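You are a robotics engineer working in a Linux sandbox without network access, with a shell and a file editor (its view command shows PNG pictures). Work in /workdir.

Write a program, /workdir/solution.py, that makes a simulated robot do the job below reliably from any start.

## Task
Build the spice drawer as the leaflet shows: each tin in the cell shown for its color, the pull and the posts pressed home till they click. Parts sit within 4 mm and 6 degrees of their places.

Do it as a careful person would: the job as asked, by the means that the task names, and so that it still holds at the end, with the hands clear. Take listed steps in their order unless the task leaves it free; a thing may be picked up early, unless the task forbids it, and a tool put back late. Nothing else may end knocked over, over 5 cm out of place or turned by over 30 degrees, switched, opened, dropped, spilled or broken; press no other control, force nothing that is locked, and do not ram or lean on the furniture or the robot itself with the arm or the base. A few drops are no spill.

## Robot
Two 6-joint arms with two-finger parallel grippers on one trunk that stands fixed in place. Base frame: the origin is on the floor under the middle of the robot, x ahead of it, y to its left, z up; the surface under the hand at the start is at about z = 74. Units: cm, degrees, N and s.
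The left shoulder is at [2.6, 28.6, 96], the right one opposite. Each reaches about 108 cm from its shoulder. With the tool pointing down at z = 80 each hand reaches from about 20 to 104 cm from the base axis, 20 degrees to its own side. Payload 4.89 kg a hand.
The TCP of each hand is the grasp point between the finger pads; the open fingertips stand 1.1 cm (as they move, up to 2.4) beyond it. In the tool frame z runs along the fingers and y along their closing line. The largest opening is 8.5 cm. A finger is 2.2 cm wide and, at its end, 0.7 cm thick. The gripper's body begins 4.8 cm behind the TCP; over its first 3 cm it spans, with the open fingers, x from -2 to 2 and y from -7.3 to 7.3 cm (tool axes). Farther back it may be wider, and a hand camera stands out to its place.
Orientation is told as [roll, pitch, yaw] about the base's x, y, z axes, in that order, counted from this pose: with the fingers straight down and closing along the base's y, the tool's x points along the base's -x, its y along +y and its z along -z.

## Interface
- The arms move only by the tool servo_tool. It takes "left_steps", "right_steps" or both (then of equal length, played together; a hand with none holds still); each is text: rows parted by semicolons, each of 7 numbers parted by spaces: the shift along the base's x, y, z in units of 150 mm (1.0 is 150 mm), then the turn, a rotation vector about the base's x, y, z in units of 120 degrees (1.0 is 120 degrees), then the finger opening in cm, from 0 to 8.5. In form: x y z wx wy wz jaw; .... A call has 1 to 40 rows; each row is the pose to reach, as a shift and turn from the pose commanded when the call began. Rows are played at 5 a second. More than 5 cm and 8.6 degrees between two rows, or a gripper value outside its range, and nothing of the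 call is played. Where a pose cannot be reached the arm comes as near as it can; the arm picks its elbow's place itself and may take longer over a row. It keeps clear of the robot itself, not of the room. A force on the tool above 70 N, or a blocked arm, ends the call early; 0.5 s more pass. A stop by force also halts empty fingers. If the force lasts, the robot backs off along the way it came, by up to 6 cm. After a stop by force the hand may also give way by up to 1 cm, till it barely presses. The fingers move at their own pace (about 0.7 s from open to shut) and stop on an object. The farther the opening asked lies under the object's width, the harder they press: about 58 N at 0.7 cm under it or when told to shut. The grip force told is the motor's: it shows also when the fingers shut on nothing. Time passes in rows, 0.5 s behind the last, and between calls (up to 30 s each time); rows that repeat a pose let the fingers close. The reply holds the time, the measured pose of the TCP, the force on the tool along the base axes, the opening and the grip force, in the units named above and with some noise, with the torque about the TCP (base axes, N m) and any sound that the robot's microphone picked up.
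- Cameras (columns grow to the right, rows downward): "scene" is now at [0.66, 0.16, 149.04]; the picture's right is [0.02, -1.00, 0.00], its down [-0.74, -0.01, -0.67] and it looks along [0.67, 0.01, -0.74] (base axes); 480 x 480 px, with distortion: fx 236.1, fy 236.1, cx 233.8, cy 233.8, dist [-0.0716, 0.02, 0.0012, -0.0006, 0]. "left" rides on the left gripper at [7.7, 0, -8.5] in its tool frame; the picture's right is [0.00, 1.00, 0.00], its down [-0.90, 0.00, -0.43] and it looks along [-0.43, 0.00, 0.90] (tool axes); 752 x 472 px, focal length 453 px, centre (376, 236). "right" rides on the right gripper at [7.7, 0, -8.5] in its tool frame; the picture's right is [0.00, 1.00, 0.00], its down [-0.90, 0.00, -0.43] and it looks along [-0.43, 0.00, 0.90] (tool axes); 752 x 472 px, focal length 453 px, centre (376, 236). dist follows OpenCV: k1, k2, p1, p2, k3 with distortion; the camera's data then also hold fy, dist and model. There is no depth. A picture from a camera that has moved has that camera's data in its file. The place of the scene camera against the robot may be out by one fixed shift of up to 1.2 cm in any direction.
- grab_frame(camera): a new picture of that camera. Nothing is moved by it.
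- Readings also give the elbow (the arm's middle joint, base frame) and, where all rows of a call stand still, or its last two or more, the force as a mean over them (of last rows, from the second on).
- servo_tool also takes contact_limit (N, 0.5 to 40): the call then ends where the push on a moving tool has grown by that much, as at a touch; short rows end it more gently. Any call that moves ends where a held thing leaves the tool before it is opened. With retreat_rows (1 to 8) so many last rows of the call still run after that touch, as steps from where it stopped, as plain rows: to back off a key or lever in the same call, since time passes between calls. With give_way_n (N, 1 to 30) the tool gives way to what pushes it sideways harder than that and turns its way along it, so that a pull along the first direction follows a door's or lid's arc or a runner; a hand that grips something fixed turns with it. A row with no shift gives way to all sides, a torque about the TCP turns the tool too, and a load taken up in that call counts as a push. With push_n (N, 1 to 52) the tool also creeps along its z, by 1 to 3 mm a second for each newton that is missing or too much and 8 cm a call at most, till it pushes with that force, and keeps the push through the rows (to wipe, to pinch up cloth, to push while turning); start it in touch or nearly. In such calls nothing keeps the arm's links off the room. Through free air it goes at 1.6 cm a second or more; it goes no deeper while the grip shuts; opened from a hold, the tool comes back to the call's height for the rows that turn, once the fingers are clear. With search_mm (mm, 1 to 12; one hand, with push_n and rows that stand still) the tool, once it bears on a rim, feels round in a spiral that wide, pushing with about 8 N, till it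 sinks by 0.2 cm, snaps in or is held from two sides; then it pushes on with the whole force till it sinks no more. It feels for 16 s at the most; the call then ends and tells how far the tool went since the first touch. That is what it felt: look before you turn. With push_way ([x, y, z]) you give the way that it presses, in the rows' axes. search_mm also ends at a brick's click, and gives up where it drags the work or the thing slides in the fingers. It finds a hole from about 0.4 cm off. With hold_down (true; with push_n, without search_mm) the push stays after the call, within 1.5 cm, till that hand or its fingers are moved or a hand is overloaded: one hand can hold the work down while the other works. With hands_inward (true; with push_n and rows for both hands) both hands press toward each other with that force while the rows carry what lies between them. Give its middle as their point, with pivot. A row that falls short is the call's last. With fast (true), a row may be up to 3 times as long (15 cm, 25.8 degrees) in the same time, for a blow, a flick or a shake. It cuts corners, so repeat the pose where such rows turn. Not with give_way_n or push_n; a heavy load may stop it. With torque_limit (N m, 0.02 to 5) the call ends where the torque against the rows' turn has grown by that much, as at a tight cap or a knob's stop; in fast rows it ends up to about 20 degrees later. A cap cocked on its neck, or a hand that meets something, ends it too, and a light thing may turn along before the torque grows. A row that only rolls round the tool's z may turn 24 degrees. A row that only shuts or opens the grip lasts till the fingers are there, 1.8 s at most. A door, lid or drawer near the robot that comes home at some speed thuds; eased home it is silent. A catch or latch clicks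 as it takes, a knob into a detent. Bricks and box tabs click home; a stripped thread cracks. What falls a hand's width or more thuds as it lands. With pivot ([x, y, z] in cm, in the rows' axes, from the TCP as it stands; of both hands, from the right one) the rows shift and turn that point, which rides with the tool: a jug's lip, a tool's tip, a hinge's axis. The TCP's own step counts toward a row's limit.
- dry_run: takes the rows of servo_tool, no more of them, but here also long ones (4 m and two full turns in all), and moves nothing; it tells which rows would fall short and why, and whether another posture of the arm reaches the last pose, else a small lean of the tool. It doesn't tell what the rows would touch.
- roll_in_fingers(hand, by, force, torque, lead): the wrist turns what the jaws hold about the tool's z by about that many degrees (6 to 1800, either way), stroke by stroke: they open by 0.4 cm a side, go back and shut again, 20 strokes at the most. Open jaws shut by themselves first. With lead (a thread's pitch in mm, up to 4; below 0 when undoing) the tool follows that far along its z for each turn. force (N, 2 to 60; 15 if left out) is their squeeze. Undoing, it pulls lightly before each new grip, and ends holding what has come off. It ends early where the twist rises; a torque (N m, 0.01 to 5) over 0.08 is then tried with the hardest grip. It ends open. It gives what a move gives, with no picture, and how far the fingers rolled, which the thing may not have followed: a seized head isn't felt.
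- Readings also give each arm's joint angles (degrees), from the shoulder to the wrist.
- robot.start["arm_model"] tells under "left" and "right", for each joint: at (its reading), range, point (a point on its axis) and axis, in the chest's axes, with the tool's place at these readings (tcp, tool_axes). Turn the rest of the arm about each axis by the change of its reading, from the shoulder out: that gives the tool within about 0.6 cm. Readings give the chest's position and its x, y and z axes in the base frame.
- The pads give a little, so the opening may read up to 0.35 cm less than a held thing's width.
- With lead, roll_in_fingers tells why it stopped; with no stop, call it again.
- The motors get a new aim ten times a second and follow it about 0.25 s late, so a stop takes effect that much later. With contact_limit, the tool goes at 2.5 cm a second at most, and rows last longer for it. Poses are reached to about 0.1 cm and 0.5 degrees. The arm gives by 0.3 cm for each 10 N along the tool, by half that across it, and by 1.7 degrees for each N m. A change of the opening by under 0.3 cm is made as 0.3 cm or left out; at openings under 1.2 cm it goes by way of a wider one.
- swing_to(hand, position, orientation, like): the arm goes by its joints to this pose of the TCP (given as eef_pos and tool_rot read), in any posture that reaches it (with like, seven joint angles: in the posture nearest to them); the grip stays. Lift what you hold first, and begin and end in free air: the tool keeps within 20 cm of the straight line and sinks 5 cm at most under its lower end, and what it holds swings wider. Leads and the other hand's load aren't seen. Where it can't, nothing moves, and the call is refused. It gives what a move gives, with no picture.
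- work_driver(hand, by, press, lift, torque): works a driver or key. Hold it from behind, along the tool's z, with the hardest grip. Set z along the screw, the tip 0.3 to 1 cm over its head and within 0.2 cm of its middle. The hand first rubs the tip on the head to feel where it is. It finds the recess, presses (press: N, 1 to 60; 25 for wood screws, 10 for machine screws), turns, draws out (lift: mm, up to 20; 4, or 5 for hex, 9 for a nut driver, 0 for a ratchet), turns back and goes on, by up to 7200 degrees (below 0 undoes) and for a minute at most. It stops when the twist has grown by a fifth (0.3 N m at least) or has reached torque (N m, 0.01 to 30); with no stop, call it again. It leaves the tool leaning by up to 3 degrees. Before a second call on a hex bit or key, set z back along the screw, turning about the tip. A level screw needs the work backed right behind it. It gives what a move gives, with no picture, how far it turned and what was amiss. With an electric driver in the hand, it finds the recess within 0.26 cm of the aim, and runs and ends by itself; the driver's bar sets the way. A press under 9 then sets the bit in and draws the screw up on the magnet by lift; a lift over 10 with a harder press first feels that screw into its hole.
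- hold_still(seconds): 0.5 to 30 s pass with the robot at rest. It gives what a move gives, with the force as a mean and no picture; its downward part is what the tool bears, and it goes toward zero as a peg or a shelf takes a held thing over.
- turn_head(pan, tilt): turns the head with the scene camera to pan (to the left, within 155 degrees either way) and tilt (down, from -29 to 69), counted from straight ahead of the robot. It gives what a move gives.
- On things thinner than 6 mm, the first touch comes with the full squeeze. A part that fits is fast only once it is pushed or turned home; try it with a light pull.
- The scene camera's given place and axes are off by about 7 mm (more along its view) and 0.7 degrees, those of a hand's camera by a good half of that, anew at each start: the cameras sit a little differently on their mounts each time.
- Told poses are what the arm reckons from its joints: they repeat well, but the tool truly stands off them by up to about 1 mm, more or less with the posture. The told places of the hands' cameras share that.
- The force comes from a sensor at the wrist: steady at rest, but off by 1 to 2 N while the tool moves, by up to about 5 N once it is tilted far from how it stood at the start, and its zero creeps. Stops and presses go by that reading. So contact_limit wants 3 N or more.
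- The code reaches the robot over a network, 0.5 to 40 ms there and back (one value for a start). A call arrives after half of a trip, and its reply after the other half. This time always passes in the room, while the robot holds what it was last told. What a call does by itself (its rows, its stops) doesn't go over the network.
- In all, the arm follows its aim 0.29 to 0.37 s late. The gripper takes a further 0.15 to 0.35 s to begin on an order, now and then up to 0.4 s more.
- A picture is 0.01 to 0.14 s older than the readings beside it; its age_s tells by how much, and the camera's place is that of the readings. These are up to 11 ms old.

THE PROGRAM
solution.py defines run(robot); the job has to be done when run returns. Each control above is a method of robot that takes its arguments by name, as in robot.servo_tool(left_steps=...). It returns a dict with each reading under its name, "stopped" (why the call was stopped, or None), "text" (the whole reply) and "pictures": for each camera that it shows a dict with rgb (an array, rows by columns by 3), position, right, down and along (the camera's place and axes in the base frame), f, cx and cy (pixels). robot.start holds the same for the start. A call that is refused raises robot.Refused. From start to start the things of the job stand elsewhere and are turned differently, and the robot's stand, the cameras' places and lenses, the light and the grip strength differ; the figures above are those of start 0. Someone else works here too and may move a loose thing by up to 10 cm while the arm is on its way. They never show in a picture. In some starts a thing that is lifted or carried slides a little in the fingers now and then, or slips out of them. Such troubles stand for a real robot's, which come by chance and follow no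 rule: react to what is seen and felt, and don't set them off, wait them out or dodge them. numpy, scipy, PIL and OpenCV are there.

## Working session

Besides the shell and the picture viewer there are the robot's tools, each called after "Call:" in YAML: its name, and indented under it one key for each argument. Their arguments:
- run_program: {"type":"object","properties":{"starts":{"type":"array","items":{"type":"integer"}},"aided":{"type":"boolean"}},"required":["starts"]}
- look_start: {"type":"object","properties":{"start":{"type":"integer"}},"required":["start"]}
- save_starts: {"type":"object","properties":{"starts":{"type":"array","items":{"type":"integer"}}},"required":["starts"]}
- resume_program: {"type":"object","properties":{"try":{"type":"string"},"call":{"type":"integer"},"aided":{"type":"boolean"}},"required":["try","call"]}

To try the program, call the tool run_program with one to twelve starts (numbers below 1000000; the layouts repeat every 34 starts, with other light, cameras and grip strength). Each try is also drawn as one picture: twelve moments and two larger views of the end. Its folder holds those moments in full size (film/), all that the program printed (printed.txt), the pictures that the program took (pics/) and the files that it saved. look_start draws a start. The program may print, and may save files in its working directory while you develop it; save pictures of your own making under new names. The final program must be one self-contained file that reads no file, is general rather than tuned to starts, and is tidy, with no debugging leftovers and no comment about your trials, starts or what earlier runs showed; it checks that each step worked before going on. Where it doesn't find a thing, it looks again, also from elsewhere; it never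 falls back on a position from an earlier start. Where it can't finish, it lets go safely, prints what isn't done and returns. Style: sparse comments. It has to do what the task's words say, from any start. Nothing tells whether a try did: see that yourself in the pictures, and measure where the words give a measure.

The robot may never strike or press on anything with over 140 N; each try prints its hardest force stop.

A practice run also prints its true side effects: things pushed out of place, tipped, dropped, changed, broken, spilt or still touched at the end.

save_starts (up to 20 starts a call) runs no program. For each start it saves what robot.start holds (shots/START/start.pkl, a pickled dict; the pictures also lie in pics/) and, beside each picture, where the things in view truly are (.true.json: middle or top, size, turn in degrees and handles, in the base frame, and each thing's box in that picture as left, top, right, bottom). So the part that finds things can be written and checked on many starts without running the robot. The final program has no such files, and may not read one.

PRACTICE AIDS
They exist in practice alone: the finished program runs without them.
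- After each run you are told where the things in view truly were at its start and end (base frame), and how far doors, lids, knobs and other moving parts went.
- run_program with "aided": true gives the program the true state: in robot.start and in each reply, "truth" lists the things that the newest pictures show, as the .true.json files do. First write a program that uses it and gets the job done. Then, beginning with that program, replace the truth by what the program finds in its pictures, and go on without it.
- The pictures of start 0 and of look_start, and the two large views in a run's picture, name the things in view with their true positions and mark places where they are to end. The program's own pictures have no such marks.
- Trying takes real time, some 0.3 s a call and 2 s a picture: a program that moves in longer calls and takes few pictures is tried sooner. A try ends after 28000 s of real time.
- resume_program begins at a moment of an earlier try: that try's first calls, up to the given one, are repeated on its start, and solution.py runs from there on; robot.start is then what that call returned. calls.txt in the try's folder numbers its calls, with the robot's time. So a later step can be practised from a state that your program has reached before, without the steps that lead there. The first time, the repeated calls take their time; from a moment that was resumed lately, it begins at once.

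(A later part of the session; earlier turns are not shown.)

```bash
cd /workdir; cat src/70_job.py
```

```text
# ---------------------------------------------------------------- the job

HOVER = 8.0
WITHDRAWN = pose((0, 0, -11))
REST_PLAY = (4.3, 20.0)
SWEEPS = [(0, 0.3), (0.15, 0.3), (-0.3, 0.3), (0.45, 0.4), (-0.6, 0.4)]


class Move:
    """One way to handle a part: the arm, the tool's pose in the part's frame, the width held and the opening before.

    yaw: of the wrist as it takes the part. meeting: the part's pose where it is taken from the other hand.
    seat: the part's pose in the box's frame. drop: how far above that it is let go.
    """

    def __init__(self, cost, arm, part, grip, width, jaw, yaw=None):
        self.cost, self.arm, self.part, self.grip, self.width, self.jaw, self.yaw = cost, arm, part, grip, width, jaw, yaw
        self.shape, self.how = part.shape, HANDLING[part.shape]
        self.meeting, self.seat, self.drop, self.tries = None, None, 0, 0
        self.depth = self.how.depth if part.at_home else 4.5

    def but(self, **changes):
        other = copy.copy(self)
        vars(other).update(changes)
        return other

    @property
    def holding(self):
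        return self.arm.jaw == 0 and abs(self.arm.width - self.width + 0.1) < 0.35


class Draw:
    """One way to slide a part across its length, by two fingers behind one side; with skew it turns by so much."""

    def __init__(self, part, side, skew, distance):
        self.part, self.skew, self.distance = part, skew, distance
        self.jaw = WIDE if part.shape in RESTS else 3.0
        self.lever = (self.jaw / 2 + 0.5) * np.sign(skew)
        self.edge = pose(yaw=side) @ pose((-0.5 * self.lever, part.shape.high[1], 0))
        self.start = part.pose @ self.edge

    def change(self, distance):
        return self.start @ pose(yaw=self.skew) @ pose((0, -distance, 0)) @ inv(self.start)

    def stops(self, hook):
        frame = self.part.pose @ self.edge @ pose(yaw=self.skew)
        return [frame @ shifted(hook, (self.lever, y, z))
                for y, z in ((0.6, HOVER), (0.6, 2), (0.6, 0), (-self.distance, 0))]


class Job(Bench):
    def __init__(self, robot):
        super().__init__(robot)
        self.drawn = dict.fromkeys(STOCK, np.eye(4))
        self.current = None

    # ---- choosing a grip

    @staticmethod
    def judge(planner, T, width, gaps, drops=(0,), hover=HOVER):
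        """Cost, wrist yaw, opening and drop for the fingers round a part at this pose, or None if they don't fit."""
        if not planner.arm.posture(T) or not planner.free(backed(T, hover), width + 2 * gaps[0], 0.1):
            return None
        for drop, (k, side) in itertools.product(drops, enumerate(gaps)):
            jaw = width + 2 * side
            rooms = np.array([planner.room(backed(T, drop + up), jaw) for up in (0, hover / 2)]).min(0)
            if rooms[0] >= 0 and rooms[1] >= 0.1:
                spare, yaw, _ = planner.arm.posture(backed(T, hover))
                return 2 * drop + k + 3 * max(0, 0.6 - rooms[1]) + 0.5 * max(0, 5 - spare), yaw, jaw, drop
        return None

    def takes(self, part, arm):
        """Ways for the arm to get hold of a part as it stands or lies, roughly the best first."""
        planner, shape = self.planner(arm, [part], alone=True), part.shape
        for cost, grip, width in top_grips(shape) * bool(part.upright) + any_grips(shape) * (not part.at_home):
            T = part.pose @ grip
            if T[2, 2] < -0.55 and abs(T[2, 1]) < 0.75 and planner.lowest(T, width) > TABLE_Z:
                fits = self.judge(planner, T, width, HANDLING[shape].gaps)
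                if fits:
                    yield Move(cost + fits[0] + 0.6 * (arm is not self.busy), arm, part, grip, width, fits[2], fits[1])

    def puts(self, take, seat, planner, known):
        """The ways in which this hold lets the part be put in its seat."""
        how = take.how
        level = take.grip[2, 2] < -0.45 and abs(take.grip[2, 1]) < 0.01 and (take.grip @ MOUNT)[2, 2] < -0.5
        for turn in how.turns if level else ():
            goal = self.box.pose @ seat @ pose(yaw=turn) @ take.grip
            key = tuple(np.round(goal.ravel(), 2) + 0)
            if key not in known:
                known[key] = self.judge(planner, goal, take.width, (0.35,), how.drops, how.entry + 4)
            if known[key]:
                cost, yaw, _, drop = known[key]
                yield take.but(cost=take.cost + cost + abs(take.yaw - yaw) / 90, seat=seat @ pose(yaw=turn), drop=drop)

    def moves(self, seat, parts):
        """Ways for either arm to take one of the parts and put it in the seat, the best first."""
        found = []
        for arm, part in itertools.product(self.arms, parts):
            planner, known = self.planner(arm, [part], alone=True), {}
            for take in self.takes(part, arm):
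                if len(found) > 8 and take.cost > min(m.cost for m in found) + 3:
                    break
                found += self.puts(take, seat, planner, known)
        return sorted(found, key=lambda m: m.cost)

    def carrier(self, move, alone=False):
        load = apply(inv(move.grip), move.shape.outline((50, 0, 0))[:, 0])
        return self.planner(move.arm, [move.part], load[::len(load) // 60 + 1], alone)

    def first_with_way(self, moves):
        for move in moves[:4] + moves[4::len(moves) // 12 + 1]:
            start = backed(move.part.pose @ move.grip, move.how.lift + 1.5)
            goal = raised(self.box.pose @ move.seat @ move.grip, move.how.entry + 2.5)
            if self.carrier(move, alone=True).route(start, goal, move.width, 60):
                return [move]
        return None

    def choose(self, shape, seat):
        """The holds, in their order, that bring a part of this shape to the seat. A part out of its place goes first."""
        for part in self.stock(shape):
            holds = not part.at_home and (self.first_with_way(self.moves(seat, [part])) or self.relay(part, seat))
            if holds:
                return holds
        moves = self.moves(seat, self.stock(shape))
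        if (not moves or moves[0].cost > 8.5) and self.draw_near(shape, seat, moves[0].cost if moves else np.inf):
            self.look_again(shape)
            moves = self.moves(seat, self.stock(shape))
        holds = self.first_with_way(moves)
        if not holds:
            raise Trouble("no arm can bring the %s to its place" % shape.name)
        return holds

    # ---- drawing a far part nearer

    def draws(self, shape, seat):
        """The cost of fitting a part after each way to draw it along, with that way."""
        group = [t for t in self.things if t.shape is shape]
        empty = [t for t in self.stock(POST_RACK) if not self.stock(POST)]
        full = Solids(self.placed(*group, *empty) + [t.rest for t in self.things if t not in group and t.seat is None])
        light = Solids([(t.pose, t.shape.solids) for t in empty] + [t.rest for t in self.things if t not in group])
        solids = [(t.home, s) for t in group for s in RESTS.get(shape, []) + shape.solids * (t.seat is None)]
        footprint = np.concatenate([apply(T, [s[:3] + s[3:6] * (u, v, -1) for u in np.linspace(-1, 1, 9) for v in (-1, 1)])
                                    for T, s in solids]) + (0, 0, 0.5)
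        distances, skews = (np.arange(1.2, 5.5, 0.6), (0, 15, -15)) if shape in RESTS else (np.arange(2.0, 21, 2), (0, 10, -10, 32, -32))
        middle = shifted(group[0].home, (group[-1].home - group[0].home)[:3, 3] / 2)
        before = [(t.pose, t.home) for t in group]
        for part, side, skew in itertools.product(self.stock(shape), (0, 180), skews):
            tight = 1.5
            for distance in distances:
                draw = Draw(part, side, skew, distance)
                points = apply(draw.change(distance), footprint)
                astray = np.greater(gap(draw.change(distance) @ middle, inv(self.drawn[shape]) @ middle), REST_PLAY).any()
                if full.distance(points).min() < 0.1 or (astray if shape in RESTS else light.distance(points).min() < 0.5):
                    break
                self.move_stock(shape, draw.change(distance))
                moves = self.moves(seat, [part])
                for thing, was in zip(group, before):
                    thing.pose, thing.home = was
                if moves:
                    yield moves[0].cost + 0.1 * distance + tight + bool(skew) + (light.distance(points).min() < 0), draw
                    tight /= 2

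    def draw_near(self, shape, seat, cost):
        """Hooks a part that is hard to reach and slides it, with its rest, to where it is easier; tells whether it did."""
        if not shape.period or not all(t.at_home for t in self.stock(shape)):
            return False
        for new_cost, draw in sorted(self.draws(shape, seat), key=lambda d: d[0]):
            for hook, arm in itertools.product(hooks(draw.jaw), self.nearest_arms(draw.part.pose[:3, 3])):
                planner, stops = self.planner(arm, [draw.part], alone=True), draw.stops(hook)
                if new_cost < cost - 1.5 and all(min(planner.room(T, draw.jaw)) > -0.25 for T in stops):
                    note("draw", shape.name, arm.name, draw.distance, round(cost, 1), round(new_cost, 1), angles(stops[0] @ DOWN), draw.skew)  #dev
                    self.use(arm)
                    if self.go(arm, stops[:1], self.planner(arm), draw.jaw):
                        self.pull_along(arm, draw, hook)
                        return True
        return False

    def pull_along(self, arm, draw, hook):
        self.sight(draw.part, arm.look())
        _, above, behind, end = draw.stops(hook)
        way = (end - behind)[:3, 3] / gap(end, behind)[0]
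        arm.move(above, step=1.5, rest=1)
        if arm.move(behind, step=0.4, contact_limit=5):
            arm.move(end, step=0.4, contact_limit=10)
            slid = max(0, draw.distance - gap(arm.now, end)[0])
            self.move_stock(draw.part.shape, draw.change(slid))
            self.drawn[draw.part.shape] = draw.change(slid) @ self.drawn[draw.part.shape]
            arm.move(shifted(arm.now, -0.7 * way), step=0.5)
        arm.move(raised(arm.now, 6), step=1.2)

    # ---- taking a part

    def take(self, move):
        arm, part = move.arm, move.part
        self.use(arm)
        planner = self.planner(arm)
        hovers = (backed(part.pose @ move.grip, HOVER + more) for more in (4, 2, 0))
        if not self.go(arm, (T for T in hovers if planner.free(T, WIDE, 0.3)), planner):
            if not self.go(arm, [backed(part.pose @ move.grip, HOVER)], planner, move.jaw):
                raise Trouble("no way to the " + part.shape.name)
        if part.upright:
            self.sight(part, arm.look())
        goal = part.pose @ move.grip
        if np.any(np.less(self.planner(arm, [part]).room(goal, move.jaw), (-0.5, -0.25))):
            raise Trouble("no room for the fingers at the " + part.shape.name)
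        self.current = move
        arm.move(backed(goal, move.depth + 1.5), move.jaw, step=1.5, rest=1)
        if arm.play(arm.line(arm.now, goal, 0.5) + [goal], contact_limit=5) or gap(arm.now, goal)[0] < 0.2:
            arm.grip(0)
        if not move.holding:
            part.misses += 1
            raise Trouble("the fingers missed the " + part.shape.name)
        move.grip = inv(part.pose) @ arm.now
        arm.move(backed(arm.now, (move.how.lift if part.at_home else move.how.entry) + 1.5), step=0.8)
        self.check_hold(move)

    @staticmethod
    def check_hold(move):
        if not move.holding:
            move.part.pose = move.arm.now @ inv(move.grip)
            raise Trouble("the %s slipped out of the fingers" % move.shape.name)

    def in_hand(self, move, view):
        """The pose of the held part; where it has plainly slid in the fingers, the grip is set right."""
        shape, turn = move.shape, bool(move.shape.period)
        square = pose(yaw=angles(move.grip @ DOWN)[0] * (not turn))
        guess = view.hand @ inv(move.grip) @ square
        firm = Fit(shape, guess, [view], (0.1 if turn else 0.35, 0.25, 0, 0, 0, 0.6 * turn),
                   spread=(0.01 if turn else 0.15, 0.1, 0.01, 0, 0, 0.2 * turn))
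        slid = Fit(shape, guess, [view], (1.5, 0.25, 2.0, 0, 8, 0.5 * turn))
        note("in hand", view.number, "q %.2f n %d" % (firm.quality, firm.seen), untwist(inv(guess) @ firm.pose)[[0, 1, 5]], "loose %.2f" % slid.quality, untwist(inv(guess) @ slid.pose)[[0, 2, 4]])  #dev
        margin = 0.12 if move.tries > 1 else 0.33 if shape in (LONG, SHORT, RAIL) else 0.25
        if slid.quality > firm.quality + margin and np.greater(gap(guess, slid.pose), (0.5, 2.5)).any():
            note("  SLID")  #dev
            move.grip = square @ inv(slid.pose) @ view.hand
            firm = slid
        return firm.pose @ inv(square)

    def carry(self, move, goals):
        there = self.go(move.arm, goals, self.carrier(move), move.width, holding=True)
        self.check_hold(move)
        if not there:
            raise Trouble("no way on with the " + move.shape.name)

    def let_go(self, move):
        arm = move.arm
        arm.grip(max(arm.width, move.width + 0.7))
        if arm.now[2, 3] < CARRY_Z + 7:
            arm.move(backed(arm.now, move.depth + 1), step=1)
            arm.move(backed(arm.now, 5), WIDE, step=1.2, rest=1)
        self.current = None

    def set_down(self, move):
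        """Puts the held part back."""
        arm, part, lift = move.arm, move.part, move.how.lift
        self.carry(move, [backed(part.pose @ move.grip, lift + 2 if part.at_home else move.how.entry + 1.5)])
        goal = part.pose @ move.grip
        if part.at_home and lift > 0.3:
            view = arm.look()
            goal = part.pose @ inv(self.in_hand(move, view)) @ view.hand
            arm.move(raised(goal, lift + 0.5), step=0.5, contact_limit=5)
            self.ease_in(arm, goal, lift, part.pose)
            arm.lower(goal[2, 3] - 0.3, 5)
        elif arm.move(backed(goal, 0.8), step=0.5, contact_limit=5):
            arm.move(backed(goal, -0.5), step=0.12, contact_limit=3)
        self.let_go(move)

    # ---- passing a fallen part from hand to hand

    def meeting(self, giver, taker, planners):
        """A pose of the part in the air at which one hand can take it from the other, or None."""
        a, b = giver.grip[:3, 2], taker.grip[:3, 2]
        if giver.arm is taker.arm or not -0.3 < a @ b < 0.8:
            return None
        if apart(hand_at(giver.grip, giver.jaw), hand_at(taker.grip, taker.jaw)) < 0.5:
            return None
        across, up = (b - a) * giver.arm.side / np.linalg.norm(a - b), -(a + b) / np.linalg.norm(a + b)
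        frame = pose((giver.grip[:3, 3] + taker.grip[:3, 3]) / 2)
        frame[:3, :3] = np.c_[np.cross(across, up), across, up]
        for yaw, x in itertools.product((0, 25, -25, 50, -50), (58, 48, 68)):
            T = pose((x, 0, 102), yaw) @ inv(frame)
            stops = {m: (T @ m.grip, T @ m.grip @ WITHDRAWN) for m in (giver, taker)}
            if all(planners[m.arm].free(P, WIDE, 2) for m in stops for P in stops[m]):
                (held, left), (taken, before) = ([m.arm.spheres(P, m.jaw) for P in stops[m]] for m in stops)
                if apart(held, taken) > 0.49 and min(apart(held, before), apart(left, taken)) > 4.2:
                    return T
        return None

    def relay(self, part, seat):
        """Holds by one hand and the other that bring a part from where it lies to its seat, or None."""
        planners = {arm: self.planner(arm, [part], alone=True) for arm in self.arms}
        chains = [[take] for arm in self.arms for take in itertools.islice(self.takes(part, arm), 150)]
        side, lasts, middles = HANDLING[part.shape].gaps[0], [], []
        for arm in self.arms:
            known = {}
            for (cost, grip, width), up in itertools.product(top_grips(part.shape), (0, 0.6)[:1 + (part.shape is POST)]):
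                hold = Move(cost + up, arm, part, raised(grip, up), width, width + 2 * side, 0)
                lasts += sorted(self.puts(hold, seat, planners[arm], known), key=lambda m: m.cost)[:1]
            middles += [Move(cost, arm, part, grip, width, width + 2 * side) for cost, grip, width in any_grips(part.shape)[::7]]

        def joined(takers):
            pairs = sorted(itertools.product(chains, takers), key=lambda p: p[0][-1].cost + p[1].cost)
            meetings = ((chain, taker, self.meeting(chain[-1], taker, planners)) for chain, taker in pairs)
            return next((chain + [taker.but(meeting=T)] for chain, taker, T in meetings if T is not None), None)

        holds = joined(lasts)
        if not holds:
            chains = [chain for chain in (joined([middle]) for middle in middles) if chain]
            holds = joined(lasts)
        return holds

    def hand_over(self, giver, taker):
        part, before = giver.part, giver.part.pose
        self.carry(giver, [taker.meeting @ giver.grip])
        part.pose = giver.arm.now @ inv(giver.grip)
        goal = part.pose @ taker.grip
        if self.go(taker.arm, [goal @ WITHDRAWN], self.planner(taker.arm), taker.jaw):
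            if taker.arm.move(goal, step=0.5, rest=1, contact_limit=5):
                taker.arm.grip(0)
            if not taker.holding:
                taker.arm.grip(taker.jaw)
                taker.arm.move(goal @ WITHDRAWN, step=1.5)
        if not taker.holding:
            self.park(taker.arm)
            self.check_hold(giver)
            part.pose = before
            raise Trouble("the %s could not change hands" % part.shape.name)
        self.current = taker
        giver.arm.grip(giver.jaw)
        giver.arm.move(giver.arm.now @ WITHDRAWN, step=1.5)
        self.use(taker.arm)
        part.pose = part.home

    # ---- putting it in

    def find_box(self, move):
        """Carries the part to where the camera sees much of the box, and finds the box from there."""
        arm, planner = move.arm, self.carrier(move)
        above = raised(self.box.pose @ move.seat @ move.grip, move.how.entry + 2.5)
        inward = np.r_[self.box.pose[:2, 3] - above[:2, 3], 0]
        inward *= min(0.7, 8 / max(np.linalg.norm(inward), 1))
        up = np.array([0, 0, max(2, CARRY_Z - planner.lowest(above, move.width))])
        peeks = (shifted(above, a * inward + b * up) for a, b in ((1, 1), (0.5, 1), (0, 1), (1, 0.5), (0, 0.5), (0, 0)))
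        self.carry(move, (T for T in peeks if planner.free(T, move.width, 0.3)))
        view = arm.look()
        held = [(self.in_hand(move, view), move.shape.solids)]
        for wide in (False, True):
            for T in find(BOX, 1, [view], self.box.pose, (13, 13), []) if wide else [self.box.pose]:
                self.set_box(turned_like(T, self.box.pose))
                fit = Fit(BOX, self.box.pose, [view], (1, 1, 0.15, 0, 0, 2), self.placed(self.box, move.part) + held, (1, 1, 0.04, 0, 0, 2))
                note("box", "q %.2f n %d" % (fit.quality, fit.seen), untwist(inv(self.box.pose) @ fit.pose)[[0, 1, 2, 5]], fit.doubt[[0, 1, 2, 5]])  #dev
                if fit.quality > 0.5 and fit.seen > 25:
                    return self.set_box(fit.pose)
        raise Trouble("the box is not where it was")

    def aim(self, move):
        """Looks at the drawer and the held part from close by; gives the tool's pose with the part in its seat."""
        view = move.arm.look()
        held = self.in_hand(move, view)
        base = self.seated(FRONT)[0] if move.shape is PULL else self.box
        around = self.placed(base, move.part) + [(held, move.shape.solids)]
        fit = Fit(base.shape, base.pose, [view], (0.3, 0.3, 0.1, 0, 0, 0.5), around, (0.06, 0.06, 0.02, 0, 0, 0.12))
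        note("base", "q %.2f n %d" % (fit.quality, fit.seen), untwist(inv(base.pose) @ fit.pose)[[0, 1, 2, 5]], fit.doubt[[0, 1, 2, 5]])  #dev
        if fit.quality > 0.5 and fit.seen > 25:
            self.set_box(fit.pose @ inv(base.pose) @ self.box.pose)
        return self.box.pose @ move.seat @ inv(held) @ view.hand

    @staticmethod
    def ease_in(arm, goal, entry, frame):
        """Lowers a part through its entry by feel: it follows chamfers and sweeps over a rim that it lands on."""
        axes, enough = frame[:3, :3], min(0.6, entry / 2)
        free, load, sweeps = arm.nudge(np.zeros(3)), np.zeros(6), 0
        for _ in range(30):
            force, depth = load[:3] @ axes, goal[2, 3] + entry - arm.now[2, 3]
            note("  depth %.2f" % depth, "at", (arm.now[:3, 3] - goal[:3, 3]) @ axes[:, :2], "F", force, "M", load[3:] @ axes)  #dev
            if force[2] < 1.5 and depth > enough:
                return True
            if force[2] < 1.5:
                shifts = [(0, 0, -0.2 if depth > -0.3 else -0.3)]
            elif np.hypot(*force[:2]) > max(1.0, 0.5 * force[2]):
                shifts = [(*(0.1 * force[:2] / np.hypot(*force[:2])), 0)]
            elif depth > enough:
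                return True
            elif sweeps < len(SWEEPS):
                along, across = SWEEPS[sweeps]
                side = np.r_[np.arange(0.1, across + 0.01, 0.1), across, np.arange(across - 0.1, -0.01, -0.1)]
                shifts = [(along, y, 0) for y in np.r_[0, side, -side]]
                sweeps += 1
                note("  sweep", along, across)  #dev
            else:
                return False
            load = arm.nudge(*(axes @ by for by in shifts)) - free
        return False

    def insert(self, move):
        """One try to get the held part into its place; gives how far above its seat it stands and the free force."""
        arm, how = move.arm, move.how
        self.find_box(move)
        aside = self.box.pose[:3, 0] * (-0.4 if move.shape is FRONT else 0)
        goal = shifted(self.box.pose @ move.seat @ move.grip, aside)
        self.carry(move, [raised(goal, how.entry + 2.5)])
        arm.move(raised(goal, how.entry + (1.3 if move.shape is FRONT else 0.8)), step=0.5, rest=2, contact_limit=6)
        self.check_hold(move)
        goal = self.aim(move)
        if move.shape is FRONT:
            arm.move(raised(shifted(goal, aside), how.entry + 0.4), step=0.5, rest=1)
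        arm.settle(raised(goal, how.entry + 0.4))
        free = arm.force
        if self.ease_in(arm, goal, how.entry, self.box.pose @ move.seat):
            arm.lower(goal[2, 3] + move.drop - 0.15, 10)
        self.check_hold(move)
        left = arm.now[2, 3] - goal[2, 3]
        note("  left", round(left, 2))  #dev
        return left, free

    def put(self, move):
        arm, part, how = move.arm, move.part, move.how
        clicks = arm.clicks
        for _ in range(3):
            move.tries += 1
            left, free = self.insert(move)
            if left < move.drop + (how.entry / 2 if how.click else max(0.4, how.entry / 4)):
                break
            arm.move(raised(arm.now, how.entry + 2.5 - left), step=0.8, rest=1)
        else:
            raise Trouble("the %s would not go in" % part.shape.name)
        if how.click and arm.clicks == clicks:
            arm.press(48, free, left + 0.4)
        part.seat = move.seat
        self.set_box(self.box.pose)
        self.let_go(move)
        view = arm.look()
        fit = Fit(part.shape, part.pose, [view], (0.4, 0.3, 1.0, 0, 2, 1 * bool(part.shape.period)), self.placed(part))
        note("seated", view.number, "q %.2f n %d" % (fit.quality, fit.seen), untwist(inv(part.pose) @ fit.pose))  #dev
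        if arm.clicks == clicks if how.click else abs(left) > 0.2 or fit.quality < 0.3:
            self.press_home(part, arm)

    def press_home(self, part, arm):
        """Presses on the part's top with a fingertip, and so feels whether it is home."""
        how, planner = HANDLING[part.shape], self.planner(arm, [part])
        spots = (part.pose @ T for T in presses())
        spots = sorted((T for T in spots if planner.free(T, 0, 0.1) and planner.free(raised(T, 6), WIDE, 0.3)),
                       key=lambda T: 4 * gap(T, tool(T[:3, 3], angles(T @ DOWN)[0]))[1] + gap(T, arm.now)[1])
        if not self.go(arm, (raised(T, 6) for T in spots), self.planner(arm), 0):
            raise Trouble("the %s can't be pressed home" % part.shape.name)
        top, clicks, free = arm.now[2, 3] - 6, arm.clicks, arm.nudge(np.zeros(3))
        arm.lower(top - 0.6, 5, step=0.4)
        left = arm.press(50 if how.click else 15, free[:3], arm.now[2, 3] - top + 0.5) - top
        note("  pressed home", round(left, 2), arm.clicks - clicks)  #dev
        arm.move(raised(arm.now, 6), step=1.2)
        if abs(left) > 0.3 and arm.clicks == clicks:
            part.pose, part.seat = raised(part.pose, max(left, 0)), None
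            raise Trouble("the %s is not home" % part.shape.name)

    # ---- the steps

    def steps(self):
        front = pose((-15.48, 0, 6.0), -90)
        yield from ((LONG, pose((0, y, 0))) for y in ROWS)
        yield from ((SHORT, pose((x, 0, 0), 90)) for x in COLUMNS)
        yield FRONT, front
        yield PULL, front @ pose((0, -0.69, -0.05))
        yield from ((TINS[colour], pose((*self.plan[colour], 2.4))) for colour in TINS)
        yield from ((POST, pose((x, y, 4.8))) for x, y in HOLES)
        yield from ((RAIL, pose((0, y, 4.6))) for y in (-10.4, 10.4))

    def free_hand(self):
        """After a trouble, leaves the hand empty and above the things."""
        move = self.current
        if move and move.holding:
            with contextlib.suppress(Trouble):
                self.set_down(move)
        if self.current:
            if move.holding:
                move.arm.lower(TABLE_Z, 4, step=0.5)
                move.part.pose = move.arm.now @ inv(move.grip)
            self.let_go(move)

    def fit(self, shape, seat):
        for tries_left in range(5, -1, -1):
            try:
                holds = self.choose(shape, seat)
                for m in holds: note("chose", shape.name, m.arm.name, round(m.cost, 1), "w", m.width, "grip", m.grip[:3, 3], angles(m.grip @ DOWN), "at", angles((m.part.pose if m.meeting is None else m.meeting) @ m.grip @ DOWN), round(m.jaw, 1), m.drop)  #dev
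                self.take(holds[0])
                for giver, taker in zip(holds, holds[1:]):
                    self.hand_over(giver, taker)
                return self.put(holds[-1])
            except Trouble as trouble:
                note("TROUBLE", trouble)  #dev
                self.free_hand()
                if not tries_left:
                    raise
            self.look_again(shape)

    def build(self):
        self.look_round()
        for shape, seat in self.steps():
            note("=====", shape.name)  #dev
            self.fit(shape, seat)


def run(robot):
    job = Job(robot)
    try:
        job.build()
        print("The spice drawer is built.")
    except Trouble as trouble:
        left = [shape.name for shape, count in STOCK.items() for _ in range(count - len(job.seated(shape)))]
        print("Stopped: %s. Not fitted: %s." % (trouble, ", ".join(left)))
    for arm in job.arms:
        job.park(arm)
```

```bash
cd /workdir; cat dev/slip.py dev/trace.py dev/tb.py dev/lg.sh dev/ed.py; ls runs | tail -20; W=200 dev/lg.sh 019 0 '^(=====|DROP|TROUBLE|hunt|found|chose|again|FAILED|box again| left| SLID|draw)'
```

```text
DROPS = {0: .6, 1: .3, 2: .6, 4: .3, 6: .6, 7: .5, 8: .3, 9: .3, 10: .3, 11: .5, 12: .3, 13: .3, 14: .3, 15: .6, 16: .3}
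_carry = Job.carry
def carry(self, move, goals):
    if self.drop_now:
        self.drop_now = False
        arm = move.arm
        goals = list(goals)
        path = goals and self.carrier(move).route(arm.now, goals[0], move.width)
        if path:
            path = path + [path[-1]] * 8
            n = int(self.rng.integers(2, 7))
            key = arm.name + "_steps"
            rows = "; ".join([arm.rows(path[:n - 1], 0)[key], arm.rows(path[n - 1:n + 3], move.width + 0.5)[key]])
            arm.read(arm.robot.servo_tool(**{key: rows})); trace(arm, arm.now, {})
            arm.play([arm.now] * 5, move.width + 0.5)
            arm.grip(0)
            note("DROP", move.shape.name, n, arm.now[:3, 3])
            self.check_hold(move)
    _carry(self, move, goals)
Job.carry = carry
def build(self):
    self.drop_now = False
    self.look_round()
    self.rng = np.random.default_rng(int(abs(self.box.pose[0, 3]) * 1000))
    for k, (shape, seat) in enumerate(self.steps()):
        note("=====", shape.name)
        self.drop_now = self.rng.uniform() < DROPS.get(k, 0)
        if not self.stock(shape): continue
        try:
            self.fit(shape, seat)
        except Trouble as t:
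            note("FAILED", shape.name, t)
            bad = [p for p in self.stock(shape) if not p.at_home]
            if shape in (LONG, SHORT, FRONT): raise
            for p in bad: self.things.remove(p)
Job.build = build
import builtins,time,traceback,pickle
np.set_printoptions(precision=2, suppress=True, linewidth=250)
_log=open('log.txt','w');_n=[0];_views=[];_m={}
def note(*a): builtins.print(*a,file=_log,flush=True)
def print(*a): note(*a);builtins.print(*a)
def note_view(v):
    v.number='#%d'%(_n[0]+1);_n[0]+=1;_views.append((_n[0],v.camera.name,v.camera.error.copy(),v.fingers,v.tone));_m[v.camera.name]=(v.camera.bias_turn,v.camera.bias_shift);pickle.dump(_m,open('mounts.pkl','wb'));pickle.dump(_views,open('views.pkl','wb'))
def trace(arm, T, options):
    _n[0]+=1
    extra = [l for l in arm.text.split('\n') if not l.startswith(('t:', 'left_', 'right_', 'chest', 'head', 'left joints', 'right joints'))]
    t=[l for l in arm.text.split('\n') if l.startswith('t:')]
    note('    ~%d'%_n[0],t[0] if t else '', arm.name[0], arm.now[:3, 3], angles(arm.now @ DOWN).round(1), 'e',np.round(gap(arm.now,T),2), 'F', arm.force, 'M', arm.torque, 'w', arm.width, options or '', ' | '.join(extra).replace("the force on the tool changed by as much as was asked; the commanded pose now lies on the row's line, as far along as the tool got",'touch'))
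_run = run
def run(robot):
    try: _run(robot)
    except Exception:
        note(traceback.format_exc()); raise
#!/bin/bash
# lg.sh run start [from-pattern]
sed -n "/${3:-=====}/,\$p" /workdir/runs/$1_start$2/log.txt | grep -v '^    ~' | sed -E 's/ +/ /g; s/\[ /[/g; s/ \]/]/g' | cut -c1-${W:-170}
def sub(path, old, new):
    s=open(path).read(); assert s.count(old)==1, (path, s.count(old), old); open(path,'w').write(s.replace(old,new))
def between(path, a, b, new):
    s=open(path).read(); i=s.index(a); j=s.index(b,i) if b else len(s); open(path,'w').write(s[:i]+new+s[j:])
G,P,V,H,A,L,B,J=['/workdir/src/%s.py'%n for n in ('10_geom','20_parts','30_vision','35_hunt','40_arm','50_plan','60_bench','70_job')]
017_start21
017_start22
017_start23
017_start26
017_start29
017_start31
017_start33
017_start5
018_start0
018_start17
018_start2
018_start3
018_start4
018_start8
019_start0
019_start17
019_start2
019_start21
019_start3
019_start8
```

```bash
cd /workdir; W=200 dev/lg.sh 019 8 '^(=====|DROP|TROUBLE|hunt|found|chose|again|FAILED|box again| left| SLID|draw)'
```

```text
(no output)
```

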